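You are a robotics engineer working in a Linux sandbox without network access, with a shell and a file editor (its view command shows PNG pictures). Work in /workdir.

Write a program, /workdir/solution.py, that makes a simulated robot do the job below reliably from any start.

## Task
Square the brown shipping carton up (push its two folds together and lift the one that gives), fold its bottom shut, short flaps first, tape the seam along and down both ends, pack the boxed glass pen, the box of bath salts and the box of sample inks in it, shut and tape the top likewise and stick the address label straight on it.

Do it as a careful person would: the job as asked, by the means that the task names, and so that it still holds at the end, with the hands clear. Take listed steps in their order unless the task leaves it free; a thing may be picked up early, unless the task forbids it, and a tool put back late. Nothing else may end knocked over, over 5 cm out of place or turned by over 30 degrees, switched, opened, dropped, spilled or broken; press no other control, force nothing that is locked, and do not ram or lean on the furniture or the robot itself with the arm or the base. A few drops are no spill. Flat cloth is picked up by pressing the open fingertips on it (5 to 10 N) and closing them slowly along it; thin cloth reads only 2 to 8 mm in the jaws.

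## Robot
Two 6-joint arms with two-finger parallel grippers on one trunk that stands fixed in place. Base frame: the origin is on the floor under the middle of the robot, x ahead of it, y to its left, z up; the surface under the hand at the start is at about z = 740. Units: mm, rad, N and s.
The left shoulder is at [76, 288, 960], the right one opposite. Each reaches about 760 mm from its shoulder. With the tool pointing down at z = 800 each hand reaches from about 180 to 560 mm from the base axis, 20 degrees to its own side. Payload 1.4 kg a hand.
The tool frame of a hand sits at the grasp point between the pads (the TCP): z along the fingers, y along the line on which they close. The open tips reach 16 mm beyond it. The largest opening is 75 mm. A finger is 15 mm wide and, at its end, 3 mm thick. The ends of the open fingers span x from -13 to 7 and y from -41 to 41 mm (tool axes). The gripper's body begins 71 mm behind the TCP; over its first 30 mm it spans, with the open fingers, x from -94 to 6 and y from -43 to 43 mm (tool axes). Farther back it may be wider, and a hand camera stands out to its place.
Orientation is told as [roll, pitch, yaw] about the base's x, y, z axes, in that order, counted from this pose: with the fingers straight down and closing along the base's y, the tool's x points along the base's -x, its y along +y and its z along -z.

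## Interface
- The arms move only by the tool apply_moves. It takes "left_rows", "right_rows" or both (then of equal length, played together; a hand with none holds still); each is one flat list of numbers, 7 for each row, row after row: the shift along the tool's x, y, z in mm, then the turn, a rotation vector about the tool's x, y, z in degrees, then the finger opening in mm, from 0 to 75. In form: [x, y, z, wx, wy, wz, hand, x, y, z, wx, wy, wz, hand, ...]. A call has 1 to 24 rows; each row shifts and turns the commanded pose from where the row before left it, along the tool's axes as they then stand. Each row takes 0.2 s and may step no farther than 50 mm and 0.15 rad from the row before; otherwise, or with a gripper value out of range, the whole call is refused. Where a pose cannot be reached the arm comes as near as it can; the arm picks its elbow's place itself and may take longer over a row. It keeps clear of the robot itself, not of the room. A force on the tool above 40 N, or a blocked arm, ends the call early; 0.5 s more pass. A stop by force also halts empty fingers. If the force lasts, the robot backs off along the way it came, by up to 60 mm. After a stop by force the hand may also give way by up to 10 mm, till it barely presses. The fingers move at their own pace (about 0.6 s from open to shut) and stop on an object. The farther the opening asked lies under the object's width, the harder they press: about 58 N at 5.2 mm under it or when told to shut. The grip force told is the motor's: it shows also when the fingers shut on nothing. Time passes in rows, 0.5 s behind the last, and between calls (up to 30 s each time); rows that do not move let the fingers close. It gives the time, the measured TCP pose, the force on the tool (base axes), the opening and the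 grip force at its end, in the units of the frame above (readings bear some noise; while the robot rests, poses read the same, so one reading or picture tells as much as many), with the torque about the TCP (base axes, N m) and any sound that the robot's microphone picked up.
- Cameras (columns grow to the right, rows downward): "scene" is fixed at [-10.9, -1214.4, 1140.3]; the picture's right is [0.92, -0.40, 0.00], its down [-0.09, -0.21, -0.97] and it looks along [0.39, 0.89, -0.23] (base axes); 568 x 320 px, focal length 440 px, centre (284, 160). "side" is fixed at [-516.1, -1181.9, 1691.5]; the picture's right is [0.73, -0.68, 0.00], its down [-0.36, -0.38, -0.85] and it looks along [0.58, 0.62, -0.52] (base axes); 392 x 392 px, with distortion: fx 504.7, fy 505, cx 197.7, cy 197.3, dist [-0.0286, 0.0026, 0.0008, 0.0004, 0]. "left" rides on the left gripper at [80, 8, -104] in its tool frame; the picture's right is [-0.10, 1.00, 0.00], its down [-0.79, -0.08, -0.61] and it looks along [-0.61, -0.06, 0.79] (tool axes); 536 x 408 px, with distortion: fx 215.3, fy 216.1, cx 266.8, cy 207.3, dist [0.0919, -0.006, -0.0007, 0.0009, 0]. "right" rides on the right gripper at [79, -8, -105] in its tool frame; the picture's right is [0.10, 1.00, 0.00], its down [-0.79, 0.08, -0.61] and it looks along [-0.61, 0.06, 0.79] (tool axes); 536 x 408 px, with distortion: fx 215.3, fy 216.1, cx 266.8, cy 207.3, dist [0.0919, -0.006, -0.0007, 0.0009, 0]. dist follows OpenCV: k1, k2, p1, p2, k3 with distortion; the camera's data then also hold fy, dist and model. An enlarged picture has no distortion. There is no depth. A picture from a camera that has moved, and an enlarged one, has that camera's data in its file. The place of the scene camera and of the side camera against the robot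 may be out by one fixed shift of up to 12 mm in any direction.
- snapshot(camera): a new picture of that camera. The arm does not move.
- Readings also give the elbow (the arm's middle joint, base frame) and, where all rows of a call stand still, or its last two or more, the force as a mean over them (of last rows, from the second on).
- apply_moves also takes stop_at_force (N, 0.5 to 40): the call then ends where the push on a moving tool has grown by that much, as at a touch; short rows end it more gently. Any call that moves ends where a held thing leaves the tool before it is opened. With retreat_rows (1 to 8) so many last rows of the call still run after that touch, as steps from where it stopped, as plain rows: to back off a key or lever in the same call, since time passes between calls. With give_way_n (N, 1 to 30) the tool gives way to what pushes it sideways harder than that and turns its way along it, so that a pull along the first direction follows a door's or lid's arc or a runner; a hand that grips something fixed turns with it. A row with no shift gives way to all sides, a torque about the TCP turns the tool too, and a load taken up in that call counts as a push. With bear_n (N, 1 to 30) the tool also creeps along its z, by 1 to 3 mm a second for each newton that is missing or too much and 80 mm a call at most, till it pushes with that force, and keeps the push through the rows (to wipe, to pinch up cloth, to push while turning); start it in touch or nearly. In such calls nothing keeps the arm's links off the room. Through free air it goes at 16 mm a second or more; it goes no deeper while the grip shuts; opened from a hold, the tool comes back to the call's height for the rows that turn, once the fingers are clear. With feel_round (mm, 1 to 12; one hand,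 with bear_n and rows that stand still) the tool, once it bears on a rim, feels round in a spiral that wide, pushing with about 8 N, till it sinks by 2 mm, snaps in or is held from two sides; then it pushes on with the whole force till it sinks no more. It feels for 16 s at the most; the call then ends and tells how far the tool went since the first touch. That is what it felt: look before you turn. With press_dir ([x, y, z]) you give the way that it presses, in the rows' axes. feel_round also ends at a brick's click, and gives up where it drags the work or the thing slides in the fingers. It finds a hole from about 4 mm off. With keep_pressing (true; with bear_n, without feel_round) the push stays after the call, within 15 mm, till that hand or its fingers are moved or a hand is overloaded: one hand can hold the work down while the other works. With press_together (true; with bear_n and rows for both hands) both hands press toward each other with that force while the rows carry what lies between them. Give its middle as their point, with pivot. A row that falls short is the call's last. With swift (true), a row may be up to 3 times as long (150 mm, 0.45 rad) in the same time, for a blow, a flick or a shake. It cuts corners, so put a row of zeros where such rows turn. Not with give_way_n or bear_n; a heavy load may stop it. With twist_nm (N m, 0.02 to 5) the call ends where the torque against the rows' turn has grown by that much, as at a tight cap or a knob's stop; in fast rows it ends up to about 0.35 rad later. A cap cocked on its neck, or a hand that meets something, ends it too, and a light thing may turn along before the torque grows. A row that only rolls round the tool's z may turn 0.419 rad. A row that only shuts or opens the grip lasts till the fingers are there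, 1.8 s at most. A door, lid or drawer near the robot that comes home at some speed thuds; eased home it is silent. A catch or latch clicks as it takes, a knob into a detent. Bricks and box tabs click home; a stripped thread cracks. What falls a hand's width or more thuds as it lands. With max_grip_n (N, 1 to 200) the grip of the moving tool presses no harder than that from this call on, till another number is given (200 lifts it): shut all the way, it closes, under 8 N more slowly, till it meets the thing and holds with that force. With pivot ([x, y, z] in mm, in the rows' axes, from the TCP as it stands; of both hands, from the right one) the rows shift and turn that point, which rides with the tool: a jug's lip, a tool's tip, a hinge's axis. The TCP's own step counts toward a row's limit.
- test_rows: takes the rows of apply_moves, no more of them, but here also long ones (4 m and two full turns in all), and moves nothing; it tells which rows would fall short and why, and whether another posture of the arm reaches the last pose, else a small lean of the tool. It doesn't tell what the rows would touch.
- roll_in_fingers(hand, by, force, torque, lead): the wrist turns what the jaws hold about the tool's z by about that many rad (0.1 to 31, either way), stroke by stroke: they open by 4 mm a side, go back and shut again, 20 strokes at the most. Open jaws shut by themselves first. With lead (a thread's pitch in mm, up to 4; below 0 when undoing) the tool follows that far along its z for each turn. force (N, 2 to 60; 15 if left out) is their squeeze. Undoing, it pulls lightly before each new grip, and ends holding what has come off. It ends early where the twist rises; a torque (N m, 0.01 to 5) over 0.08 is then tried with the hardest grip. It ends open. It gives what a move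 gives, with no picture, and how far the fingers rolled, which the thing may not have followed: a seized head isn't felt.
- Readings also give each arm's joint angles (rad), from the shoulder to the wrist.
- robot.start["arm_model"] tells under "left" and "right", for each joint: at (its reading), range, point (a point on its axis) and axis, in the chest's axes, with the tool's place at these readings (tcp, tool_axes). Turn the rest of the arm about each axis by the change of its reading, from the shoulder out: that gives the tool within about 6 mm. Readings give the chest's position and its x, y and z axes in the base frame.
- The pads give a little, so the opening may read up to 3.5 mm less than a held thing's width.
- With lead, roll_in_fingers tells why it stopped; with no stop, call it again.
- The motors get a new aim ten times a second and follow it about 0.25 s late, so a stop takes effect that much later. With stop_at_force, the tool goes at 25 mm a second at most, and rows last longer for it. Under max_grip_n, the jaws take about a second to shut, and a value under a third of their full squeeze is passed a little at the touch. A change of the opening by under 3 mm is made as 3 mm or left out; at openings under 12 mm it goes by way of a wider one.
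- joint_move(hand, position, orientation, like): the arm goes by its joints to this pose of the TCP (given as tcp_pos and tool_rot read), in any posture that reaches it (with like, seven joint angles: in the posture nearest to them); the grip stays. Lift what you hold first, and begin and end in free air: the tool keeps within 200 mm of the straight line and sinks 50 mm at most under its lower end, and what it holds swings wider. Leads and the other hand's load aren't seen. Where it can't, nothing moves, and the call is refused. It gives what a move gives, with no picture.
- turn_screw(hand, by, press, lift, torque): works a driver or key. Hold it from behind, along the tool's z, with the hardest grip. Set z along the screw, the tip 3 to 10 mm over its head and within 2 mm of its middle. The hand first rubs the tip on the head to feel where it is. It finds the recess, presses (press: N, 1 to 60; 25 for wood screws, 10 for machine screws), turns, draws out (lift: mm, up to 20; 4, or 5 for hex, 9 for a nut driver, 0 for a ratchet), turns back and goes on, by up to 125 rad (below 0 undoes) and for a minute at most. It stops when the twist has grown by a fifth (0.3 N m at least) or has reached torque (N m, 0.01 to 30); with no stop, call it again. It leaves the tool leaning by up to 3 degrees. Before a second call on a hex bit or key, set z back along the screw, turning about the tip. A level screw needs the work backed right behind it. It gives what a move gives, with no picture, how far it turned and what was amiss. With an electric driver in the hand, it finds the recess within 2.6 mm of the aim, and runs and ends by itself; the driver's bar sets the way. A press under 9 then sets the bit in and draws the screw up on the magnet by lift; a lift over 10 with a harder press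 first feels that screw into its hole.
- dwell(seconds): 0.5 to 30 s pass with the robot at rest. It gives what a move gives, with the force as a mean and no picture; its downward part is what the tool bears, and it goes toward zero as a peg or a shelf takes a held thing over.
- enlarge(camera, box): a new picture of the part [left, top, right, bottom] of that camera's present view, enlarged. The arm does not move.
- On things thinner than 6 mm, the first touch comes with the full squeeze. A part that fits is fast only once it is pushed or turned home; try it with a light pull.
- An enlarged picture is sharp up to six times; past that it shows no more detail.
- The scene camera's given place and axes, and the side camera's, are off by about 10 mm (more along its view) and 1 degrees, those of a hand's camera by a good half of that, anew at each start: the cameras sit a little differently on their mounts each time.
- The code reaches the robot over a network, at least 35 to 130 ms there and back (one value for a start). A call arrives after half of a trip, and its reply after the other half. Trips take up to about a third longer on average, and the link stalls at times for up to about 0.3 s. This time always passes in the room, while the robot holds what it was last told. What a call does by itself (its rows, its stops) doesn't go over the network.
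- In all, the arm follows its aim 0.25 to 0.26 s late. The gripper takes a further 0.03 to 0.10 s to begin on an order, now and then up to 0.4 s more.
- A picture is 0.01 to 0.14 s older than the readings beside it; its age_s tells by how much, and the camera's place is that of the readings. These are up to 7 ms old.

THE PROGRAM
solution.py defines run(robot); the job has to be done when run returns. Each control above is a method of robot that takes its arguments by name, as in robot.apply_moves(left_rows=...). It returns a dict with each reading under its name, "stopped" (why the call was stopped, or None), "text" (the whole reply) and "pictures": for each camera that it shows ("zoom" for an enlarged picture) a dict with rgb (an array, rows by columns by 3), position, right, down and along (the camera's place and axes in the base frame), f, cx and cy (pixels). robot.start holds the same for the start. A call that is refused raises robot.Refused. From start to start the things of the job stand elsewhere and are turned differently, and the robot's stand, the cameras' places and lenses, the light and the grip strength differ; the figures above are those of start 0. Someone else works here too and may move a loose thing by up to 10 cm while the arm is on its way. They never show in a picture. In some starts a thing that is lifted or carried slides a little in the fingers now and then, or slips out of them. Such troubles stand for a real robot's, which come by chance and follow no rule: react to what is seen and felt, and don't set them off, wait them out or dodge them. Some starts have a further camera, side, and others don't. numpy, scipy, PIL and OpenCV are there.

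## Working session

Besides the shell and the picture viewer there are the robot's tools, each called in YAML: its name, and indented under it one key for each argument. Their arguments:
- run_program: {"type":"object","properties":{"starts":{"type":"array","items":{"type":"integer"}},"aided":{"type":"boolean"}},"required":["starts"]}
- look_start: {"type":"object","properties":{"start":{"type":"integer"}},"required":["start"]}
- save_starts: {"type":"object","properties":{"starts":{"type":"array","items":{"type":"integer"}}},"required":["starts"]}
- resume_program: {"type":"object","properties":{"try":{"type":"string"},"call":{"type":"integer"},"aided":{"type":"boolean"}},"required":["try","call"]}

Start 0 reads:
time: 0.0
left_tcp_pos: [325.4, 74.7, 957.8]
left_tool_rot: [-0.017, -0.008, -0.005]
left_contact_force: [-0.3, -0.3, -0.8]
left_torque: [0.01, -0.03, -0.03]
left_grip_width: 75.0
left_grasp_force: 0.2
left_joint angles: [0.627, 0.415, 0.0, 1.408, 1.299, 1.562, 0.621]
left_elbow: [162.2, 226.1, 1202.1]
right_tcp_pos: [346.6, -258.2, 955.4]
right_tool_rot: [-0.007, -0.004, 0.004]
right_contact_force: [-0.4, 0.5, 0.0]
right_torque: [-0.01, 0.01, -0.01]
right_grip_width: 75.0
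right_grasp_force: 0.1
right_joint angles: [0.129, 0.234, 0.0, 1.66, 1.246, 1.578, 0.126]
right_elbow: [139.9, -288.9, 1217.1]
chest position: [0.1, 0.0, 960.1]
chest axes: [[1.0, 0.0, 0.0], [0.0, 1.0, 0.0], [0.0, 0.0, 1.0]]
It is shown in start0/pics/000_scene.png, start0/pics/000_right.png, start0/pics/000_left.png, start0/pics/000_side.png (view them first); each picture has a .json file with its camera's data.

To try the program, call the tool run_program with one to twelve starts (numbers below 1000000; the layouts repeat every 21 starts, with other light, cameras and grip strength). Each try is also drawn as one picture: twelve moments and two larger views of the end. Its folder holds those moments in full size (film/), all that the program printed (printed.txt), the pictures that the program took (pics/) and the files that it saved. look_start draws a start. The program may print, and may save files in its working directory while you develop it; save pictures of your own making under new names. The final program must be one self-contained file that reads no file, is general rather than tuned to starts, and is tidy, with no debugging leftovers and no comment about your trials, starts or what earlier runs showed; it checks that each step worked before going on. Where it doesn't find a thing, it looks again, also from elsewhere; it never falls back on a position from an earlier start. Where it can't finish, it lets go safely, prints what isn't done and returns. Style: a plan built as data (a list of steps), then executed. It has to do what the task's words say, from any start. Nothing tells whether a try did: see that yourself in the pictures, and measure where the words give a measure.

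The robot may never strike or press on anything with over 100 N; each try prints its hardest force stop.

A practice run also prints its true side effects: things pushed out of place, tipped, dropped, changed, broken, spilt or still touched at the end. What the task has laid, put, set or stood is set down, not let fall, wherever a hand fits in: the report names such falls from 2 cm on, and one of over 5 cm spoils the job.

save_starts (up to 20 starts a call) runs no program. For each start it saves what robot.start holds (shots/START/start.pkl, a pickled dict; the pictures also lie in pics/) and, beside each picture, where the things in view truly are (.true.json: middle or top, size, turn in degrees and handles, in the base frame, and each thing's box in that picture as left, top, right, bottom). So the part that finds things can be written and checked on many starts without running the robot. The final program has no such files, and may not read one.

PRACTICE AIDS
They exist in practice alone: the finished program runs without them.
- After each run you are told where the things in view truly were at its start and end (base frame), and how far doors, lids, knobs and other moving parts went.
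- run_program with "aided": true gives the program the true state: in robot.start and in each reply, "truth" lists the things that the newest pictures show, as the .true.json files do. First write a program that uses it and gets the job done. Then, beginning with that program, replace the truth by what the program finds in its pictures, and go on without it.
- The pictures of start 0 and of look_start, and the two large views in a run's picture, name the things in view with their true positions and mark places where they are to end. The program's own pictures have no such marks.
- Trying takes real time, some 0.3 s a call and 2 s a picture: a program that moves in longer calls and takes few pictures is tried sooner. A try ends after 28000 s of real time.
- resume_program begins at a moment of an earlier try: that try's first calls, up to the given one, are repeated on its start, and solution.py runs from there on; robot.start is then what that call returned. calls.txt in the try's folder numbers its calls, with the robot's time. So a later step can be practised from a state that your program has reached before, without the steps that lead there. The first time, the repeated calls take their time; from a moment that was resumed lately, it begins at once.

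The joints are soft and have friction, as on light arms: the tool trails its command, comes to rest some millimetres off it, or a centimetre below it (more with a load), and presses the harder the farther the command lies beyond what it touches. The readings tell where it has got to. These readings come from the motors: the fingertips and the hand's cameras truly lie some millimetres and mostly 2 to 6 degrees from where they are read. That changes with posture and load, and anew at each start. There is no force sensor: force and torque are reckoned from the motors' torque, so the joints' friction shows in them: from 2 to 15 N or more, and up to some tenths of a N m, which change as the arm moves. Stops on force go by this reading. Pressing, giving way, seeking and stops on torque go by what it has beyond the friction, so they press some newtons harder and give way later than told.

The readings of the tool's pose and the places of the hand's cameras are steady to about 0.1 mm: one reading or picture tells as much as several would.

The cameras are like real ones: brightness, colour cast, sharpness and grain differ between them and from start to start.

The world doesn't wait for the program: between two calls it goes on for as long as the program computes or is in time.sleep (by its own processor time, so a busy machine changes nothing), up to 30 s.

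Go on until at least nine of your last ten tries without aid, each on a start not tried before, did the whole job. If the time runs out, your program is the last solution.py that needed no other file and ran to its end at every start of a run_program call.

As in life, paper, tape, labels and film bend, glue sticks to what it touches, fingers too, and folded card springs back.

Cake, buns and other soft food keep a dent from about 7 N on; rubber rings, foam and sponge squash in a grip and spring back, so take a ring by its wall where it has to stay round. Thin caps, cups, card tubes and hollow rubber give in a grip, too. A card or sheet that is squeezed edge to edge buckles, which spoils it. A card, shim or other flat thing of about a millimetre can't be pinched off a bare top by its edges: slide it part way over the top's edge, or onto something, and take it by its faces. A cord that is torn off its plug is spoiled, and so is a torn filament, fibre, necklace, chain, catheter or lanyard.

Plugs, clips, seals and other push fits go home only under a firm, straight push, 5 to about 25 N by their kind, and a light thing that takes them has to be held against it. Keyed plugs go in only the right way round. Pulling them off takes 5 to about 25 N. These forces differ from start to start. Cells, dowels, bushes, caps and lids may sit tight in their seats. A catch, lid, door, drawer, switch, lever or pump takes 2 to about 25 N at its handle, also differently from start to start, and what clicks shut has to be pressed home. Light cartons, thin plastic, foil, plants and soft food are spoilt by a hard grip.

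```bash
cd /workdir; ls -laR . | head -50; cat start0/pics/*.json; nproc; free -g; python3 -V
```

```text
.:
total 16
drwxr-xr-x  4 agent agent 4096 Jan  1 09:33 .
drwxr-xr-x 22 root  root  4096 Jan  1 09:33 ..
drwxr-xr-x  2 agent agent 4096 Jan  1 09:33 pics
drwxr-xr-x  3 agent agent 4096 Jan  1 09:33 start0

./pics:
total 8
drwxr-xr-x 2 agent agent 4096 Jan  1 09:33 .
drwxr-xr-x 4 agent agent 4096 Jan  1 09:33 ..

./start0:
total 12
drwxr-xr-x 3 agent agent 4096 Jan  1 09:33 .
drwxr-xr-x 4 agent agent 4096 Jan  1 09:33 ..
drwxr-xr-x 2 agent agent 4096 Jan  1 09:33 pics

./start0/pics:
total 1084
drwxr-xr-x 2 agent agent   4096 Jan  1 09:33 .
drwxr-xr-x 3 agent agent   4096 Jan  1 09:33 ..
-rw-r--r-- 1 agent agent    274 Jan  1  1970 000_left.json
-rw-r--r-- 1 agent agent 308571 Jan  1  1970 000_left.png
-rw-r--r-- 1 agent agent    273 Jan  1  1970 000_right.json
-rw-r--r-- 1 agent agent 270079 Jan  1  1970 000_right.png
-rw-r--r-- 1 agent agent    197 Jan  1  1970 000_scene.json
-rw-r--r-- 1 agent agent 269058 Jan  1  1970 000_scene.png
-rw-r--r-- 1 agent agent    277 Jan  1  1970 000_side.json
-rw-r--r-- 1 agent agent 232963 Jan  1  1970 000_side.png
{"position": [245.1, 84.4, 1061.0], "right": [0.1023, 0.9946, -0.0174], "down": [0.7816, -0.0696, 0.6199], "along": [0.6153, -0.077, -0.7845], "f": 215.3, "cx": 266.8, "cy": 207.3, "fy": 216.1, "dist": [0.0919, -0.006, -0.0007, 0.0009, 0], "model": "radial", "age_s": 0.032}{"position": [266.7, -265.1, 1059.6], "right": [-0.1008, 0.9949, -0.007], "down": [0.7853, 0.084, 0.6134], "along": [0.6109, 0.0563, -0.7897], "f": 215.3, "cx": 266.8, "cy": 207.3, "fy": 216.1, "dist": [0.0919, -0.006, -0.0007, 0.0009, 0], "model": "radial", "age_s": 0.04}{"position": [-10.9, -1214.4, 1140.3], "right": [0.9159, -0.4014, 0.0], "down": [-0.0929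, -0.2119, -0.9729], "along": [0.3905, 0.891, -0.2314], "f": 439.6, "cx": 284.0, "cy": 160.0, "age_s": 0.066}{"position": [-516.1, -1181.9, 1691.5], "right": [0.7301, -0.6833, 0.0], "down": [-0.3572, -0.3817, -0.8525], "along": [0.5825, 0.6224, -0.5228], "f": 504.7, "cx": 197.7, "cy": 197.3, "fy": 505.0, "dist": [-0.0286, 0.0026, 0.0008, 0.0004, 0], "model": "radial", "age_s": 0.047}2
               total        used        free      shared  buff/cache   available
Mem:               3           0           3           0           0           3
Swap:              0           0           0
Python 3.13.15
```

View /workdir/start0/pics/000_scene.png

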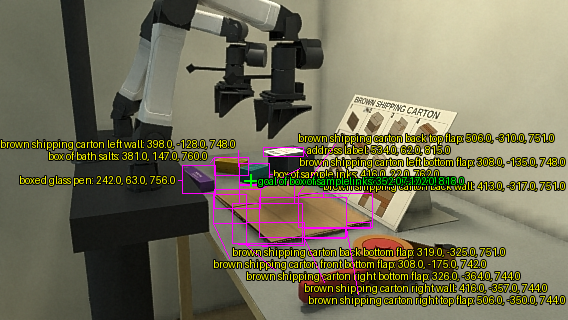

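View /workdir/start0/pics/000_side.png

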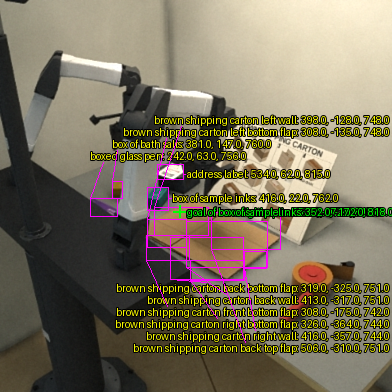

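View /workdir/start0/pics/000_left.png

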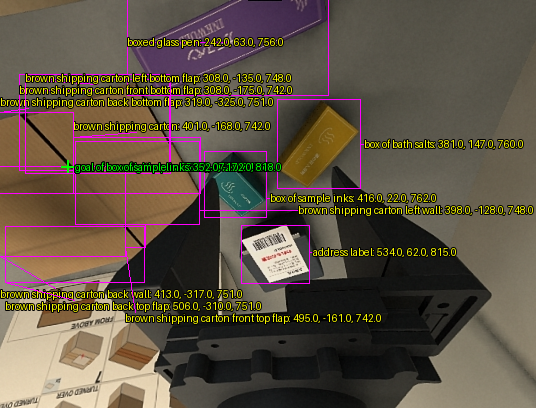

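View /workdir/start0/pics/000_right.png

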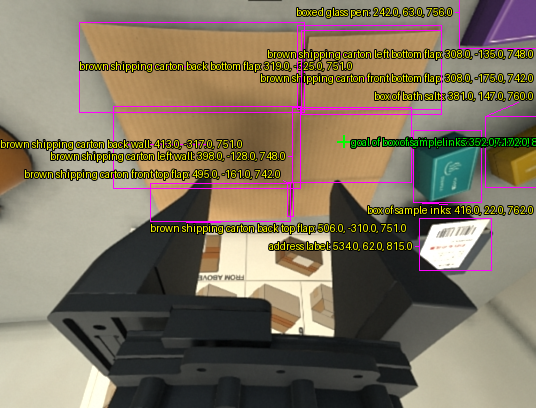

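save_starts:
  starts: [0,1,2,3,4,5,6,7,8,9,10,11,12,13,14,15,16,17,18,19]

```text
shots/0: start.pkl, pics/000_scene.true.json, pics/000_right.true.json, pics/000_left.true.json, pics/000_side.true.json
shots/1: start.pkl, pics/000_scene.true.json, pics/000_right.true.json, pics/000_left.true.json, pics/000_side.true.json
shots/2: start.pkl, pics/000_scene.true.json, pics/000_right.true.json, pics/000_left.true.json, pics/000_side.true.json
shots/3: start.pkl, pics/000_scene.true.json, pics/000_right.true.json, pics/000_left.true.json, pics/000_side.true.json
shots/4: start.pkl, pics/000_scene.true.json, pics/000_right.true.json, pics/000_left.true.json, pics/000_side.true.json
shots/5: start.pkl, pics/000_scene.true.json, pics/000_right.true.json, pics/000_left.true.json, pics/000_side.true.json
shots/6: start.pkl, pics/000_scene.true.json, pics/000_right.true.json, pics/000_left.true.json, pics/000_side.true.json
shots/7: start.pkl, pics/000_scene.true.json, pics/000_right.true.json, pics/000_left.true.json, pics/000_side.true.json
shots/8: start.pkl, pics/000_scene.true.json, pics/000_right.true.json, pics/000_left.true.json, pics/000_side.true.json
shots/9: start.pkl, pics/000_scene.true.json, pics/000_right.true.json, pics/000_left.true.json, pics/000_side.true.json
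shots/10: start.pkl, pics/000_scene.true.json, pics/000_right.true.json, pics/000_left.true.json, pics/000_side.true.json
shots/11: start.pkl, pics/000_scene.true.json, pics/000_right.true.json, pics/000_left.true.json, pics/000_side.true.json
shots/12: start.pkl, pics/000_scene.true.json, pics/000_right.true.json, pics/000_left.true.json, pics/000_side.true.json
shots/13: start.pkl, pics/000_scene.true.json, pics/000_right.true.json, pics/000_left.true.json, pics/000_side.true.json
shots/14: start.pkl, pics/000_scene.true.json, pics/000_right.true.json, pics/000_left.true.json, pics/000_side.true.json
shots/15: start.pkl, pics/000_scene.true.json, pics/000_right.true.json, pics/000_left.true.json, pics/000_side.true.json
shots/16: start.pkl, pics/000_scene.true.json, pics/000_right.true.json, pics/000_left.true.json, pics/000_side.true.json
shots/17: start.pkl, pics/000_scene.true.json, pics/000_right.true.json, pics/000_left.true.json, pics/000_side.true.json
shots/18: start.pkl, pics/000_scene.true.json, pics/000_right.true.json, pics/000_left.true.json, pics/000_side.true.json
shots/19: start.pkl, pics/000_scene.true.json, pics/000_right.true.json, pics/000_left.true.json, pics/000_side.true.json
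```

```bash
cd /workdir; ls shots/0 shots/0/pics; python3 -c "
import json,pickle
for c in ['scene','side','left','right']:
    d=json.load(open(f'shots/0/pics/000_{c}.true.json'))
    print(c)
    for t in (d if isinstance(d,list) else [d]): print('  ',json.dumps(t))
s=pickle.load(open('shots/0/start.pkl','rb'))
for k,v in s.items():
    if k!='pictures': print(k,v)
"
```

```text
shots/0:
pics
start.pkl

shots/0/pics:
000_left.json
000_left.png
000_left.true.json
000_right.json
000_right.png
000_right.true.json
000_scene.json
000_scene.png
000_scene.true.json
000_side.json
000_side.png
000_side.true.json
scene
   {"time_s": 0.0, "things": [{"name": "brown shipping carton", "centre": [401.0, -168.0, 742.0], "size": [230.0, 111.0, 4.0], "yaw": -86.0, "tilt": 0, "foot_top_z": [740.0, 743.0]}, {"name": "boxed glass pen", "centre": [242.0, 63.0, 756.0], "size": [200.0, 44.0, 33.0], "yaw": -83.0, "tilt": 0, "foot_top_z": [740.0, 773.0], "box": [182, 165, 215, 193]}, {"name": "brown shipping carton inside", "top": [352.0, -172.0, 818.0], "size": [218.0, 138.0], "yaw": -86.0}, {"name": "box of bath salts", "centre": [381.0, 147.0, 760.0], "size": [100.0, 55.0, 40.0], "yaw": -46.0, "tilt": 0, "foot_top_z": [740.0, 780.0], "box": [214, 157, 248, 175]}, {"name": "box of sample inks", "centre": [416.0, 22.0, 762.0], "size": [80.0, 52.0, 45.0], "yaw": 27.0, "tilt": 0, "foot_top_z": [740.0, 785.0], "box": [239, 163, 269, 185]}, {"name": "address label", "centre": [534.0, 62.0, 815.0], "size": [76.0, 114.0, 0.0], "yaw": -78.0, "tilt": 0, "foot_top_z": [814.0, 816.0], "box": [263, 147, 303, 156]}, {"name": "brown shipping carton back bottom flap", "centre": [319.0, -325.0, 751.0], "handles": [[292.0, -364.0, 751.0]], "moves": "turns", "axis": [0.08, -1.0, 0.0], "pivot": [357.0, -322.0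, 751.0], "now": 0.0, "shut_open": [90.0, 0.0], "box": [232, 203, 302, 243]}, {"name": "brown shipping carton back wall", "centre": [413.0, -317.0, 751.0], "moves": "turns", "axis": [-1.0, -0.08, 0.0], "pivot": [422.0, -432.0, 749.0], "now": 178.0, "shut_open": [90.0, 0.0], "box": [259, 197, 346, 237]}, {"name": "brown shipping carton front bottom flap", "centre": [308.0, -175.0, 742.0], "handles": [[275.0, -140.0, 742.0]], "moves": "turns", "axis": [-0.08, 1.0, 0.0], "pivot": [346.0, -172.0, 742.0], "now": 0.0, "shut_open": [90.0, 0.0], "box": [213, 194, 246, 223]}, {"name": "brown shipping carton right bottom flap", "centre": [326.0, -364.0, 744.0], "handles": [[295.0, -343.0, 744.0]], "moves": "turns", "axis": [-0.08, 1.0, -0.03], "pivot": [364.0, -361.0, 744.0], "now": -0.0, "shut_open": [90.0, 0.0], "box": [246, 222, 304, 245]}, {"name": "brown shipping carton left bottom flap", "centre": [308.0, -135.0, 748.0], "handles": [[281.0, -161.0, 749.0]], "moves": "turns", "axis": [0.08, -1.0, 0.03], "pivot": [346.0, -132.0, 748.0], "now": 0.0, "shut_open": [90.0, 0.0], "box": [214, 189, 260, 208]}, {"name": "brown shipping carton right wall", "centre": [416.0, -357.0, 744.0], "moves": "turns", "axis": [-1.0, -0.08, 0.0], "pivot": [410.0, -282.0, 743.0], "now": 2.0, "shut_open": [90.0, 0.0], "box": [304, 228, 345, 238]}, {"name": "brown shipping carton left wall", "centre": [398.0, -128.0, 748.0], "moves": "turns", "axis": [-1.0, -0.08, 0.0], "pivot": [404.0, -203.0, 749.0], "now": 2.0, "shut_open": [90.0, 0.0], "box": [239, 184, 294, 203]}, {"name": "brown shipping carton back top flap", "centre": [506.0, -310.0, 751.0], "handles": [[536.0, -308.0, 751.0]], "moves": "turns", "axis": [-0.08, 1.0, 0.0], "pivot": [468.0, -313.0, 751.0], "now": 0.0, "shut_open": [90.0, 0.0],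 "box": [298, 193, 372, 227]}, {"name": "brown shipping carton front top flap", "centre": [495.0, -161.0, 742.0], "handles": [[524.0, -158.0, 742.0]], "moves": "turns", "axis": [0.08, -1.0, 0.0], "pivot": [457.0, -163.0, 742.0], "now": 0.0, "shut_open": [90.0, 0.0]}, {"name": "brown shipping carton right top flap", "centre": [506.0, -350.0, 744.0], "handles": [[535.0, -348.0, 744.0]], "moves": "turns", "axis": [0.08, -1.0, 0.03], "pivot": [467.0, -353.0, 744.0], "now": -0.0, "shut_open": [90.0, 0.0], "box": [346, 222, 370, 228]}]}
side
   {"time_s": 0.0, "things": [{"name": "brown shipping carton", "centre": [401.0, -168.0, 742.0], "size": [230.0, 111.0, 4.0], "yaw": -86.0, "tilt": 0, "foot_top_z": [740.0, 743.0]}, {"name": "boxed glass pen", "centre": [242.0, 63.0, 756.0], "size": [200.0, 44.0, 33.0], "yaw": -83.0, "tilt": 0, "foot_top_z": [740.0, 773.0], "box": [90, 198, 117, 216]}, {"name": "brown shipping carton inside", "top": [352.0, -172.0, 818.0], "size": [218.0, 138.0], "yaw": -86.0}, {"name": "box of bath salts", "centre": [381.0, 147.0, 760.0], "size": [100.0, 55.0, 40.0], "yaw": -46.0, "tilt": 0, "foot_top_z": [740.0, 780.0], "box": [112, 181, 122, 198]}, {"name": "box of sample inks", "centre": [416.0, 22.0, 762.0], "size": [80.0, 52.0, 45.0], "yaw": 27.0, "tilt": 0, "foot_top_z": [740.0, 785.0], "box": [147, 187, 168, 210]}, {"name": "address label", "centre": [534.0, 62.0, 815.0], "size": [76.0, 114.0, 0.0], "yaw": -78.0, "tilt": 0, "foot_top_z": [814.0, 816.0], "box": [157, 164, 183, 179]}, {"name": "brown shipping carton back bottom flap", "centre": [319.0, -325.0, 751.0], "handles": [[292.0, -364.0, 751.0]], "moves": "turns", "axis": [0.08, -1.0, 0.0], "pivot": [357.0, -322.0, 751.0], "now": 0.0, "shut_open": [90.0, 0.0], "box": [170, 237, 243, 279]}, {"name":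 "brown shipping carton back wall", "centre": [413.0, -317.0, 751.0], "moves": "turns", "axis": [-1.0, -0.08, 0.0], "pivot": [422.0, -432.0, 749.0], "now": 178.0, "shut_open": [90.0, 0.0], "box": [186, 221, 267, 267]}, {"name": "brown shipping carton front bottom flap", "centre": [308.0, -175.0, 742.0], "handles": [[275.0, -140.0, 742.0]], "moves": "turns", "axis": [-0.08, 1.0, 0.0], "pivot": [346.0, -172.0, 742.0], "now": 0.0, "shut_open": [90.0, 0.0], "box": [146, 235, 189, 260]}, {"name": "brown shipping carton right bottom flap", "centre": [326.0, -364.0, 744.0], "handles": [[295.0, -343.0, 744.0]], "moves": "turns", "axis": [-0.08, 1.0, -0.03], "pivot": [364.0, -361.0, 744.0], "now": -0.0, "shut_open": [90.0, 0.0], "box": [190, 260, 244, 280]}, {"name": "brown shipping carton left bottom flap", "centre": [308.0, -135.0, 748.0], "handles": [[281.0, -161.0, 749.0]], "moves": "turns", "axis": [0.08, -1.0, 0.03], "pivot": [346.0, -132.0, 748.0], "now": 0.0, "shut_open": [90.0, 0.0], "box": [147, 219, 186, 247]}, {"name": "brown shipping carton right wall", "centre": [416.0, -357.0, 744.0], "moves": "turns", "axis": [-1.0, -0.08, 0.0], "pivot": [410.0, -282.0, 743.0], "now": 2.0, "shut_open": [90.0, 0.0], "box": [244, 251, 266, 268]}, {"name": "brown shipping carton left wall", "centre": [398.0, -128.0, 748.0], "moves": "turns", "axis": [-1.0, -0.08, 0.0], "pivot": [404.0, -203.0, 749.0], "now": 2.0, "shut_open": [90.0, 0.0], "box": [154, 207, 208, 235]}, {"name": "brown shipping carton back top flap", "centre": [506.0, -310.0, 751.0], "handles": [[536.0, -308.0, 751.0]], "moves": "turns", "axis": [-0.08, 1.0, 0.0], "pivot": [468.0, -313.0, 751.0], "now": 0.0, "shut_open": [90.0, 0.0], "box": [211, 212, 280, 249]}, {"name": "brown shipping carton front top flap", "centre":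 [495.0, -161.0, 742.0], "handles": [[524.0, -158.0, 742.0]], "moves": "turns", "axis": [0.08, -1.0, 0.0], "pivot": [457.0, -163.0, 742.0], "now": 0.0, "shut_open": [90.0, 0.0]}, {"name": "brown shipping carton right top flap", "centre": [506.0, -350.0, 744.0], "handles": [[535.0, -348.0, 744.0]], "moves": "turns", "axis": [0.08, -1.0, 0.03], "pivot": [467.0, -353.0, 744.0], "now": -0.0, "shut_open": [90.0, 0.0]}]}
left
   {"time_s": 0.0, "things": [{"name": "brown shipping carton", "centre": [401.0, -168.0, 742.0], "size": [230.0, 111.0, 4.0], "yaw": -86.0, "tilt": 0, "foot_top_z": [740.0, 743.0], "box": [73, 137, 200, 193]}, {"name": "boxed glass pen", "centre": [242.0, 63.0, 756.0], "size": [200.0, 44.0, 33.0], "yaw": -83.0, "tilt": 0, "foot_top_z": [740.0, 773.0], "box": [127, -5, 328, 95]}, {"name": "brown shipping carton inside", "top": [352.0, -172.0, 818.0], "size": [218.0, 138.0], "yaw": -86.0}, {"name": "box of bath salts", "centre": [381.0, 147.0, 760.0], "size": [100.0, 55.0, 40.0], "yaw": -46.0, "tilt": 0, "foot_top_z": [740.0, 780.0], "box": [277, 99, 360, 188]}, {"name": "box of sample inks", "centre": [416.0, 22.0, 762.0], "size": [80.0, 52.0, 45.0], "yaw": 27.0, "tilt": 0, "foot_top_z": [740.0, 785.0], "box": [204, 151, 266, 217]}, {"name": "address label", "centre": [534.0, 62.0, 815.0], "size": [76.0, 114.0, 0.0], "yaw": -78.0, "tilt": 0, "foot_top_z": [814.0, 816.0], "box": [241, 225, 309, 283]}, {"name": "brown shipping carton back bottom flap", "centre": [319.0, -325.0, 751.0], "handles": [[292.0, -364.0, 751.0]], "moves": "turns", "axis": [0.08, -1.0, 0.0], "pivot": [357.0, -322.0, 751.0], "now": 0.0, "shut_open": [90.0, 0.0], "box": [-17, 112, 73, 193]}, {"name": "brown shipping carton back wall", "centre": [413.0, -317.0, 751.0], "moves": "turns",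 "axis": [-1.0, -0.08, 0.0], "pivot": [422.0, -432.0, 749.0], "now": 178.0, "shut_open": [90.0, 0.0], "box": [-15, 166, 125, 256]}, {"name": "brown shipping carton front bottom flap", "centre": [308.0, -175.0, 742.0], "handles": [[275.0, -140.0, 742.0]], "moves": "turns", "axis": [-0.08, 1.0, 0.0], "pivot": [346.0, -172.0, 742.0], "now": 0.0, "shut_open": [90.0, 0.0], "box": [19, 74, 169, 170]}, {"name": "brown shipping carton right bottom flap", "centre": [326.0, -364.0, 744.0], "handles": [[295.0, -343.0, 744.0]], "moves": "turns", "axis": [-0.08, 1.0, -0.03], "pivot": [364.0, -361.0, 744.0], "now": -0.0, "shut_open": [90.0, 0.0]}, {"name": "brown shipping carton left bottom flap", "centre": [308.0, -135.0, 748.0], "handles": [[281.0, -161.0, 749.0]], "moves": "turns", "axis": [0.08, -1.0, 0.03], "pivot": [346.0, -132.0, 748.0], "now": 0.0, "shut_open": [90.0, 0.0], "box": [25, 79, 170, 173]}, {"name": "brown shipping carton right wall", "centre": [416.0, -357.0, 744.0], "moves": "turns", "axis": [-1.0, -0.08, 0.0], "pivot": [410.0, -282.0, 743.0], "now": 2.0, "shut_open": [90.0, 0.0]}, {"name": "brown shipping carton left wall", "centre": [398.0, -128.0, 748.0], "moves": "turns", "axis": [-1.0, -0.08, 0.0], "pivot": [404.0, -203.0, 749.0], "now": 2.0, "shut_open": [90.0, 0.0], "box": [75, 141, 199, 224]}, {"name": "brown shipping carton back top flap", "centre": [506.0, -310.0, 751.0], "handles": [[536.0, -308.0, 751.0]], "moves": "turns", "axis": [-0.08, 1.0, 0.0], "pivot": [468.0, -313.0, 751.0], "now": 0.0, "shut_open": [90.0, 0.0], "box": [5, 226, 144, 282]}, {"name": "brown shipping carton front top flap", "centre": [495.0, -161.0, 742.0], "handles": [[524.0, -158.0, 742.0]], "moves": "turns", "axis": [0.08, -1.0, 0.0], "pivot": [457.0, -163.0, 742.0], "now": 0.0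, "shut_open": [90.0, 0.0], "box": [125, 224, 145, 247]}, {"name": "brown shipping carton right top flap", "centre": [506.0, -350.0, 744.0], "handles": [[535.0, -348.0, 744.0]], "moves": "turns", "axis": [0.08, -1.0, 0.03], "pivot": [467.0, -353.0, 744.0], "now": -0.0, "shut_open": [90.0, 0.0]}]}
right
   {"time_s": 0.0, "things": [{"name": "brown shipping carton", "centre": [401.0, -168.0, 742.0], "size": [230.0, 111.0, 4.0], "yaw": -86.0, "tilt": 0, "foot_top_z": [740.0, 743.0]}, {"name": "boxed glass pen", "centre": [242.0, 63.0, 756.0], "size": [200.0, 44.0, 33.0], "yaw": -83.0, "tilt": 0, "foot_top_z": [740.0, 773.0], "box": [459, -20, 564, 48]}, {"name": "brown shipping carton inside", "top": [352.0, -172.0, 818.0], "size": [218.0, 138.0], "yaw": -86.0}, {"name": "box of bath salts", "centre": [381.0, 147.0, 760.0], "size": [100.0, 55.0, 40.0], "yaw": -46.0, "tilt": 0, "foot_top_z": [740.0, 780.0], "box": [485, 116, 552, 187]}, {"name": "box of sample inks", "centre": [416.0, 22.0, 762.0], "size": [80.0, 52.0, 45.0], "yaw": 27.0, "tilt": 0, "foot_top_z": [740.0, 785.0], "box": [413, 130, 481, 202]}, {"name": "address label", "centre": [534.0, 62.0, 815.0], "size": [76.0, 114.0, 0.0], "yaw": -78.0, "tilt": 0, "foot_top_z": [814.0, 816.0], "box": [419, 218, 491, 270]}, {"name": "brown shipping carton back bottom flap", "centre": [319.0, -325.0, 751.0], "handles": [[292.0, -364.0, 751.0]], "moves": "turns", "axis": [0.08, -1.0, 0.0], "pivot": [357.0, -322.0, 751.0], "now": 0.0, "shut_open": [90.0, 0.0], "box": [79, 22, 304, 112]}, {"name": "brown shipping carton back wall", "centre": [413.0, -317.0, 751.0], "moves": "turns", "axis": [-1.0, -0.08, 0.0], "pivot": [422.0, -432.0, 749.0], "now": 178.0, "shut_open": [90.0, 0.0], "box": [113, 106, 300, 188]}, {"name": "brown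 shipping carton front bottom flap", "centre": [308.0, -175.0, 742.0], "handles": [[275.0, -140.0, 742.0]], "moves": "turns", "axis": [-0.08, 1.0, 0.0], "pivot": [346.0, -172.0, 742.0], "now": 0.0, "shut_open": [90.0, 0.0], "box": [297, 25, 441, 109]}, {"name": "brown shipping carton right bottom flap", "centre": [326.0, -364.0, 744.0], "handles": [[295.0, -343.0, 744.0]], "moves": "turns", "axis": [-0.08, 1.0, -0.03], "pivot": [364.0, -361.0, 744.0], "now": -0.0, "shut_open": [90.0, 0.0]}, {"name": "brown shipping carton left bottom flap", "centre": [308.0, -135.0, 748.0], "handles": [[281.0, -161.0, 749.0]], "moves": "turns", "axis": [0.08, -1.0, 0.03], "pivot": [346.0, -132.0, 748.0], "now": 0.0, "shut_open": [90.0, 0.0], "box": [301, 30, 441, 114]}, {"name": "brown shipping carton right wall", "centre": [416.0, -357.0, 744.0], "moves": "turns", "axis": [-1.0, -0.08, 0.0], "pivot": [410.0, -282.0, 743.0], "now": 2.0, "shut_open": [90.0, 0.0]}, {"name": "brown shipping carton left wall", "centre": [398.0, -128.0, 748.0], "moves": "turns", "axis": [-1.0, -0.08, 0.0], "pivot": [404.0, -203.0, 749.0], "now": 2.0, "shut_open": [90.0, 0.0], "box": [292, 107, 411, 182]}, {"name": "brown shipping carton back top flap", "centre": [506.0, -310.0, 751.0], "handles": [[536.0, -308.0, 751.0]], "moves": "turns", "axis": [-0.08, 1.0, 0.0], "pivot": [468.0, -313.0, 751.0], "now": 0.0, "shut_open": [90.0, 0.0], "box": [150, 183, 290, 221]}, {"name": "brown shipping carton front top flap", "centre": [495.0, -161.0, 742.0], "handles": [[524.0, -158.0, 742.0]], "moves": "turns", "axis": [0.08, -1.0, 0.0], "pivot": [457.0, -163.0, 742.0], "now": 0.0, "shut_open": [90.0, 0.0], "box": [287, 182, 293, 216]}, {"name": "brown shipping carton right top flap", "centre": [506.0, -350.0, 744.0], "handles":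 [[535.0, -348.0, 744.0]], "moves": "turns", "axis": [0.08, -1.0, 0.03], "pivot": [467.0, -353.0, 744.0], "now": -0.0, "shut_open": [90.0, 0.0]}]}
stopped None
text time: 0.0
left_tcp_pos: [325.4, 74.7, 957.8]
left_tool_rot: [-0.017, -0.008, -0.005]
left_contact_force: [-0.3, -0.3, -0.8]
left_torque: [0.01, -0.03, -0.03]
left_grip_width: 75.0
left_grasp_force: 0.2
left_joint angles: [0.627, 0.415, 0.0, 1.408, 1.299, 1.562, 0.621]
left_elbow: [162.2, 226.1, 1202.1]
right_tcp_pos: [346.6, -258.2, 955.4]
right_tool_rot: [-0.007, -0.004, 0.004]
right_contact_force: [-0.4, 0.5, 0.0]
right_torque: [-0.01, 0.01, -0.01]
right_grip_width: 75.0
right_grasp_force: 0.1
right_joint angles: [0.129, 0.234, 0.0, 1.66, 1.246, 1.578, 0.126]
right_elbow: [139.9, -288.9, 1217.1]
chest position: [0.1, 0.0, 960.1]
chest axes: [[1.0, 0.0, 0.0], [0.0, 1.0, 0.0], [0.0, 0.0, 1.0]]
time 0.0
left_tcp_pos [325.4, 74.7, 957.8]
left_tool_rot [-0.017, -0.008, -0.005]
left_contact_force [-0.3, -0.3, -0.8]
left_torque [0.01, -0.03, -0.03]
left_grip_width 75.0
left_grasp_force 0.2
left_joint angles [0.627, 0.415, 0.0, 1.408, 1.299, 1.562, 0.621]
left_elbow [162.2, 226.1, 1202.1]
right_tcp_pos [346.6, -258.2, 955.4]
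right_tool_rot [-0.007, -0.004, 0.004]
right_contact_force [-0.4, 0.5, 0.0]
right_torque [-0.01, 0.01, -0.01]
right_grip_width 75.0
right_grasp_force 0.1
right_joint angles [0.129, 0.234, 0.0, 1.66, 1.246, 1.578, 0.126]
right_elbow [139.9, -288.9, 1217.1]
chest position [0.1, 0.0, 960.1]
chest axes [[1.0, 0.0, 0.0], [0.0, 1.0, 0.0], [0.0, 0.0, 1.0]]
arm_model {'left': {'at': [0.62588, 0.41469, 0.0, 1.40935, 1.2994, 1.56137, 0.62116], 'range': [[-2.58309, 3.01942], [-1.53589, 2.05949], [0.0, 0.0], [0.03491, 3.05433], [-1.53589, 1.53589], [0.03491, 3.10669], [-2.05949, 2.05949]], 'point': [[60.0, 300.0, -40.9], [76.2, 288.3, 0.0], [76.2, 288.3, 0.0], [162.4, 226.0, 241.6], [366.8, 78.2, 238.3], [399.9, 54.3, 165.1], [368.2, 76.8, 129.1]], 'axis': [[0.0, 0.0, -1.0], [0.5858, 0.8104, 0.0], [0.0, 0.0, 0.0], [0.5858, 0.8104, 0.0], [0.5858, 0.8104, 0.0], [0.8103, -0.5857, 0.0182], [-0.0093, 0.0183, 0.9998]], 'slides': [False, False, False, False, False, False, False], 'tcp': [325.5, 74.6, -2.3], 'tool_axes': [[-0.9999, 0.0047, -0.0094], [0.0049, 0.9998, -0.0183], [0.0093, -0.0183, -0.9998]]}, 'right': {'at': [0.1295, 0.23353, 0.0, 1.65998, 1.24529, 1.57795, 0.12619], 'range': [[-2.58309, 3.01942], [-1.53589, 2.05949], [0.0, 0.0], [0.03491, 3.05433], [-1.53589, 1.53589], [0.03491, 3.10669], [-2.05949, 2.05949]], 'point': [[60.0, -300.0, -40.9], [79.8, -297.4, 0.0], [79.8, -297.4, 0.0], [140.4, -289.5, 256.8], [389.7, -257.0, 236.0], [429.1, -251.9, 162.1], [390.0, -257.3, 126.7]], 'axis': [[0.0, 0.0, 1.0], [-0.1292, 0.9916, 0.0], [0.0, 0.0, 0.0], [-0.1292, 0.9916, 0.0], [-0.1292, 0.9916, 0.0], [-0.9916, -0.1292, -0.0026], [0.0035, -0.0067, -1.0]], 'slides': [False, False, False, False, False, False, False], 'tcp': [346.5, -258.3, -4.5], 'tool_axes': [[-1.0, -0.0033, -0.0035], [-0.0033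, 1.0, -0.0067], [0.0035, -0.0067, -1.0]]}}
```

```bash
cd /workdir; mkdir -p tools; cat > tools/truths.py <<'E'
import json,sys,glob
for s in range(20):
    th={}
    for f in glob.glob(f'shots/{s}/pics/*.true.json'):
        for t in json.load(open(f))['things']: th.setdefault(t['name'],t)
    print('---',s,[f.split('_')[-1] for f in glob.glob(f'shots/{s}/pics/*.png')])
    for n,t in th.items():
        if 'flap' in n or 'wall' in n: continue
        print('  ',n,t.get('centre',t.get('top')),t['size'],t['yaw'],t.get('foot_top_z'))
E
python3 tools/truths.py
```

```text
--- 0 ['scene.png', 'left.png', 'right.png', 'side.png']
   brown shipping carton [401.0, -168.0, 742.0] [230.0, 111.0, 4.0] -86.0 [740.0, 743.0]
   boxed glass pen [242.0, 63.0, 756.0] [200.0, 44.0, 33.0] -83.0 [740.0, 773.0]
   brown shipping carton inside [352.0, -172.0, 818.0] [218.0, 138.0] -86.0 None
   box of bath salts [381.0, 147.0, 760.0] [100.0, 55.0, 40.0] -46.0 [740.0, 780.0]
   box of sample inks [416.0, 22.0, 762.0] [80.0, 52.0, 45.0] 27.0 [740.0, 785.0]
   address label [534.0, 62.0, 815.0] [76.0, 114.0, 0.0] -78.0 [814.0, 816.0]
--- 1 ['scene.png', 'left.png', 'right.png', 'side.png']
   brown shipping carton [493.0, -267.0, 742.0] [230.0, 111.0, 4.0] -90.0 [740.0, 743.0]
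   boxed glass pen [414.0, 174.0, 756.0] [200.0, 44.0, 33.0] -82.0 [740.0, 773.0]
   brown shipping carton inside [443.0, -267.0, 818.0] [218.0, 138.0] -90.0 None
   box of bath salts [540.0, 165.0, 760.0] [100.0, 55.0, 40.0] 107.0 [740.0, 780.0]
   box of sample inks [438.0, -63.0, 762.0] [80.0, 52.0, 45.0] 173.0 [740.0, 785.0]
   address label [650.0, 15.0, 815.0] [76.0, 114.0, 0.0] -82.0 [814.0, 816.0]
   label feeder [675.0, 18.0, 777.0] [120.0, 118.0, 75.0] -82.0 [740.0, 815.0]
--- 2 ['scene.png', 'left.png', 'right.png', 'side.png']
   brown shipping carton [435.0, -143.0, 742.0] [230.0, 111.0, 4.0] -103.0 [740.0, 743.0]
   boxed glass pen [244.0, 52.0, 756.0] [200.0, 44.0, 33.0] -89.0 [740.0, 773.0]
   brown shipping carton inside [387.0, -132.0, 818.0] [218.0, 138.0] -103.0 None
   box of bath salts [368.0, 183.0, 760.0] [100.0, 55.0, 40.0] 29.0 [740.0, 780.0]
   box of sample inks [393.0, 74.0, 762.0] [80.0, 52.0, 45.0] -153.0 [740.0, 785.0]
   address label [499.0, 68.0, 815.0] [76.0, 114.0, 0.0] -99.0 [814.0, 816.0]
--- 3 ['scene.png', 'left.png', 'right.png', 'side.png']
   boxed glass pen [348.0, 189.0, 756.0] [200.0, 44.0, 33.0] -84.0 [740.0, 773.0]
   brown shipping carton inside [477.0, -71.0, 818.0] [218.0, 138.0] -98.0 None
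   box of bath salts [451.0, 241.0, 760.0] [100.0, 55.0, 40.0] 109.0 [740.0, 780.0]
   box of sample inks [539.0, 208.0, 762.0] [80.0, 52.0, 45.0] 90.0 [740.0, 785.0]
   address label [657.0, 123.0, 815.0] [76.0, 114.0, 0.0] -100.0 [814.0, 816.0]
   label feeder [682.0, 119.0, 777.0] [120.0, 118.0, 75.0] -100.0 [740.0, 815.0]
--- 4 ['scene.png', 'left.png', 'right.png', 'side.png']
   brown shipping carton [353.0, -154.0, 742.0] [230.0, 111.0, 4.0] -77.0 [740.0, 743.0]
   boxed glass pen [313.0, 116.0, 756.0] [200.0, 44.0, 33.0] 73.0 [740.0, 773.0]
   brown shipping carton inside [305.0, -165.0, 818.0] [218.0, 138.0] -77.0 None
   box of bath salts [478.0, 219.0, 760.0] [100.0, 55.0, 40.0] -14.0 [740.0, 780.0]
   box of sample inks [436.0, 91.0, 762.0] [80.0, 52.0, 45.0] -161.0 [740.0, 785.0]
   address label [581.0, 65.0, 815.0] [76.0, 114.0, 0.0] -85.0 [814.0, 816.0]
--- 5 ['scene.png', 'left.png', 'right.png', 'side.png']
   brown shipping carton [441.0, -193.0, 742.0] [230.0, 111.0, 4.0] -90.0 [740.0, 743.0]
   boxed glass pen [455.0, 187.0, 756.0] [200.0, 44.0, 33.0] 81.0 [740.0, 773.0]
   brown shipping carton inside [391.0, -193.0, 818.0] [218.0, 138.0] -90.0 None
   box of bath salts [607.0, 89.0, 760.0] [100.0, 55.0, 40.0] 140.0 [740.0, 780.0]
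   box of sample inks [484.0, -17.0, 762.0] [80.0, 52.0, 45.0] 144.0 [740.0, 785.0]
   address label [646.0, -72.0, 815.0] [76.0, 114.0, 0.0] -80.0 [814.0, 816.0]
--- 6 ['scene.png', 'left.png', 'right.png', 'side.png']
   brown shipping carton [482.0, -117.0, 742.0] [230.0, 111.0, 4.0] -86.0 [740.0, 743.0]
   boxed glass pen [393.0, 162.0, 756.0] [200.0, 44.0, 33.0] -112.0 [740.0, 773.0]
   brown shipping carton inside [432.0, -120.0, 818.0] [218.0, 138.0] -86.0 None
   box of bath salts [511.0, 323.0, 760.0] [100.0, 55.0, 40.0] -104.0 [740.0, 780.0]
   box of sample inks [547.0, 114.0, 762.0] [80.0, 52.0, 45.0] -52.0 [740.0, 785.0]
   address label [663.0, 167.0, 815.0] [76.0, 114.0, 0.0] -115.0 [814.0, 816.0]
   label feeder [686.0, 156.0, 777.0] [120.0, 118.0, 75.0] -115.0 [740.0, 815.0]
--- 7 ['scene.png', 'left.png', 'right.png', 'side.png']
   brown shipping carton [513.0, -252.0, 742.0] [230.0, 111.0, 4.0] -68.0 [740.0, 743.0]
   boxed glass pen [379.0, 36.0, 756.0] [200.0, 44.0, 33.0] -112.0 [740.0, 773.0]
   brown shipping carton inside [467.0, -270.0, 818.0] [218.0, 138.0] -68.0 None
   box of bath salts [510.0, -34.0, 760.0] [100.0, 55.0, 40.0] 12.0 [740.0, 780.0]
   box of sample inks [633.0, 122.0, 762.0] [80.0, 52.0, 45.0] 91.0 [740.0, 785.0]
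   address label [616.0, -28.0, 815.0] [76.0, 114.0, 0.0] -89.0 [814.0, 816.0]
   label feeder [642.0, -27.0, 777.0] [120.0, 118.0, 75.0] -89.0 [740.0, 815.0]
--- 8 ['scene.png', 'left.png', 'right.png', 'side.png']
   brown shipping carton [441.0, -200.0, 742.0] [230.0, 111.0, 4.0] -69.0 [740.0, 743.0]
   boxed glass pen [366.0, 121.0, 756.0] [200.0, 44.0, 33.0] -86.0 [740.0, 773.0]
   brown shipping carton inside [395.0, -218.0, 818.0] [218.0, 138.0] -69.0 None
   box of bath salts [471.0, 168.0, 760.0] [100.0, 55.0, 40.0] 174.0 [740.0, 780.0]
   box of sample inks [463.0, 37.0, 762.0] [80.0, 52.0, 45.0] 16.0 [740.0, 785.0]
   address label [606.0, 124.0, 815.0] [76.0, 114.0, 0.0] -71.0 [814.0, 816.0]
   red tape gun [509.0, -514.0, 769.0] [307.0, 125.0, 58.0] 3.0 [740.0, 798.0]
--- 9 ['scene.png', 'left.png', 'right.png', 'side.png']
   brown shipping carton [539.0, -157.0, 742.0] [230.0, 111.0, 4.0] -101.0 [740.0, 743.0]
   boxed glass pen [524.0, 248.0, 756.0] [200.0, 44.0, 33.0] -74.0 [740.0, 773.0]
   brown shipping carton inside [490.0, -148.0, 818.0] [218.0, 138.0] -101.0 None
   box of bath salts [692.0, 233.0, 760.0] [100.0, 55.0, 40.0] -124.0 [740.0, 780.0]
   box of sample inks [594.0, 64.0, 762.0] [80.0, 52.0, 45.0] -59.0 [740.0, 785.0]
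   address label [718.0, 73.0, 815.0] [76.0, 114.0, 0.0] -112.0 [814.0, 816.0]
--- 10 ['scene.png', 'left.png', 'right.png', 'side.png']
   boxed glass pen [239.0, 122.0, 756.0] [200.0, 44.0, 33.0] -89.0 [740.0, 773.0]
   brown shipping carton inside [326.0, -211.0, 818.0] [218.0, 138.0] -72.0 None
   box of bath salts [382.0, 143.0, 760.0] [100.0, 55.0, 40.0] 139.0 [740.0, 780.0]
   box of sample inks [345.0, -2.0, 762.0] [80.0, 52.0, 45.0] -133.0 [740.0, 785.0]
   address label [510.0, 115.0, 815.0] [76.0, 114.0, 0.0] -110.0 [814.0, 816.0]
   label feeder [535.0, 106.0, 777.0] [120.0, 118.0, 75.0] -110.0 [740.0, 815.0]
--- 11 ['scene.png', 'left.png', 'right.png', 'side.png']
   brown shipping carton [471.0, -138.0, 742.0] [230.0, 111.0, 4.0] -80.0 [740.0, 743.0]
   boxed glass pen [401.0, 272.0, 756.0] [200.0, 44.0, 33.0] 113.0 [740.0, 773.0]
   brown shipping carton inside [422.0, -146.0, 818.0] [218.0, 138.0] -80.0 None
   box of bath salts [511.0, 205.0, 760.0] [100.0, 55.0, 40.0] -92.0 [740.0, 780.0]
   box of sample inks [597.0, 73.0, 762.0] [80.0, 52.0, 45.0] 161.0 [740.0, 785.0]
   address label [604.0, 197.0, 815.0] [76.0, 114.0, 0.0] -94.0 [814.0, 816.0]
--- 12 ['scene.png', 'left.png', 'right.png', 'side.png']
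   boxed glass pen [276.0, 72.0, 756.0] [200.0, 44.0, 33.0] 97.0 [740.0, 773.0]
   brown shipping carton inside [445.0, -204.0, 818.0] [218.0, 138.0] -93.0 None
   box of bath salts [398.0, 168.0, 760.0] [100.0, 55.0, 40.0] 151.0 [740.0, 780.0]
   box of sample inks [358.0, -44.0, 762.0] [80.0, 52.0, 45.0] -83.0 [740.0, 785.0]
   address label [593.0, 19.0, 815.0] [76.0, 114.0, 0.0] -90.0 [814.0, 816.0]
--- 13 ['scene.png', 'left.png', 'right.png', 'side.png']
   brown shipping carton [452.0, -136.0, 742.0] [230.0, 111.0, 4.0] -69.0 [740.0, 743.0]
   boxed glass pen [336.0, 133.0, 756.0] [200.0, 44.0, 33.0] -91.0 [740.0, 773.0]
   brown shipping carton inside [406.0, -153.0, 818.0] [218.0, 138.0] -69.0 None
   box of bath salts [484.0, 131.0, 760.0] [100.0, 55.0, 40.0] -66.0 [740.0, 780.0]
   box of sample inks [609.0, 254.0, 762.0] [80.0, 52.0, 45.0] -85.0 [740.0, 785.0]
   address label [607.0, 122.0, 815.0] [76.0, 114.0, 0.0] -85.0 [814.0, 816.0]
   label feeder [633.0, 124.0, 777.0] [120.0, 118.0, 75.0] -85.0 [740.0, 815.0]
--- 14 ['scene.png', 'left.png', 'right.png', 'side.png']
   brown shipping carton [372.0, -91.0, 742.0] [230.0, 111.0, 4.0] -76.0 [740.0, 743.0]
   boxed glass pen [350.0, 91.0, 756.0] [200.0, 44.0, 33.0] -11.0 [740.0, 773.0]
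   brown shipping carton inside [323.0, -103.0, 818.0] [218.0, 138.0] -76.0 None
   box of bath salts [282.0, 338.0, 760.0] [100.0, 55.0, 40.0] -42.0 [740.0, 780.0]
   box of sample inks [408.0, 230.0, 762.0] [80.0, 52.0, 45.0] -75.0 [740.0, 785.0]
   address label [527.0, 110.0, 815.0] [76.0, 114.0, 0.0] -100.0 [814.0, 816.0]
   label feeder [552.0, 106.0, 777.0] [120.0, 118.0, 75.0] -100.0 [740.0, 815.0]
--- 15 ['scene.png', 'left.png', 'right.png', 'side.png']
   brown shipping carton [307.0, -242.0, 742.0] [230.0, 111.0, 4.0] -77.0 [740.0, 743.0]
   boxed glass pen [266.0, 76.0, 756.0] [200.0, 44.0, 33.0] 81.0 [740.0, 773.0]
   brown shipping carton inside [258.0, -253.0, 818.0] [218.0, 138.0] -77.0 None
   box of bath salts [388.0, 132.0, 760.0] [100.0, 55.0, 40.0] -91.0 [740.0, 780.0]
   box of sample inks [385.0, -26.0, 762.0] [80.0, 52.0, 45.0] -3.0 [740.0, 785.0]
   address label [492.0, 17.0, 815.0] [76.0, 114.0, 0.0] -91.0 [814.0, 816.0]
--- 16 ['scene.png', 'left.png', 'right.png', 'side.png']
   boxed glass pen [380.0, 177.0, 756.0] [200.0, 44.0, 33.0] -89.0 [740.0, 773.0]
   brown shipping carton inside [388.0, -189.0, 818.0] [218.0, 138.0] -100.0 None
   box of bath salts [539.0, 236.0, 760.0] [100.0, 55.0, 40.0] 145.0 [740.0, 780.0]
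   box of sample inks [380.0, -2.0, 762.0] [80.0, 52.0, 45.0] 158.0 [740.0, 785.0]
   address label [620.0, 78.0, 815.0] [76.0, 114.0, 0.0] -78.0 [814.0, 816.0]
--- 17 ['scene.png', 'left.png', 'right.png', 'side.png']
   brown shipping carton [412.0, -225.0, 742.0] [230.0, 111.0, 4.0] -85.0 [740.0, 743.0]
   boxed glass pen [305.0, 75.0, 756.0] [200.0, 44.0, 33.0] -91.0 [740.0, 773.0]
   brown shipping carton inside [362.0, -229.0, 818.0] [218.0, 138.0] -85.0 None
   box of bath salts [408.0, 25.0, 760.0] [100.0, 55.0, 40.0] -70.0 [740.0, 780.0]
   box of sample inks [555.0, 118.0, 762.0] [80.0, 52.0, 45.0] -104.0 [740.0, 785.0]
   address label [586.0, -68.0, 815.0] [76.0, 114.0, 0.0] -67.0 [814.0, 816.0]
--- 18 ['scene.png', 'left.png', 'right.png', 'side.png']
   brown shipping carton [475.0, -175.0, 742.0] [230.0, 111.0, 4.0] -90.0 [740.0, 743.0]
   boxed glass pen [382.0, 198.0, 756.0] [200.0, 44.0, 33.0] 86.0 [740.0, 773.0]
   brown shipping carton inside [425.0, -175.0, 818.0] [218.0, 138.0] -90.0 None
   box of bath salts [492.0, 219.0, 760.0] [100.0, 55.0, 40.0] -48.0 [740.0, 780.0]
   box of sample inks [358.0, -7.0, 762.0] [80.0, 52.0, 45.0] -144.0 [740.0, 785.0]
   address label [600.0, 70.0, 815.0] [76.0, 114.0, 0.0] -90.0 [814.0, 816.0]
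--- 19 ['scene.png', 'left.png', 'right.png', 'side.png']
   brown shipping carton [402.0, -219.0, 742.0] [230.0, 111.0, 4.0] -105.0 [740.0, 743.0]
   boxed glass pen [249.0, 150.0, 756.0] [200.0, 44.0, 33.0] -78.0 [740.0, 773.0]
   brown shipping carton inside [354.0, -206.0, 818.0] [218.0, 138.0] -105.0 None
   box of bath salts [404.0, 171.0, 760.0] [100.0, 55.0, 40.0] 9.0 [740.0, 780.0]
   box of sample inks [353.0, -24.0, 762.0] [80.0, 52.0, 45.0] -8.0 [740.0, 785.0]
   address label [500.0, 20.0, 815.0] [76.0, 114.0, 0.0] -90.0 [814.0, 816.0]
```

```bash
cd /workdir; cat > tools/mont.py <<'E'
import sys
from PIL import Image
def mont(files,cols,out,scale=1):
    ims=[Image.open(f).convert('RGB') for f in files]
    ims=[i.resize((int(i.width*scale),int(i.height*scale)),Image.LANCZOS) for i in ims]
    w=max(i.width for i in ims);h=max(i.height for i in ims)
    rows=(len(ims)+cols-1)//cols
    M=Image.new('RGB',(w*cols,h*rows))
    for k,i in enumerate(ims): M.paste(i,((k%cols)*w,(k//cols)*h))
    M.save(out)
if __name__=='__main__':
    mont(sys.argv[4:],int(sys.argv[2]),sys.argv[1],float(sys.argv[3]))
E
python3 tools/mont.py /tmp/m.png 3 1 shots/{0,1,2,3,4,5,6,7,8,9,10,11}/pics/000_scene.png
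```

```text
(no output)
```

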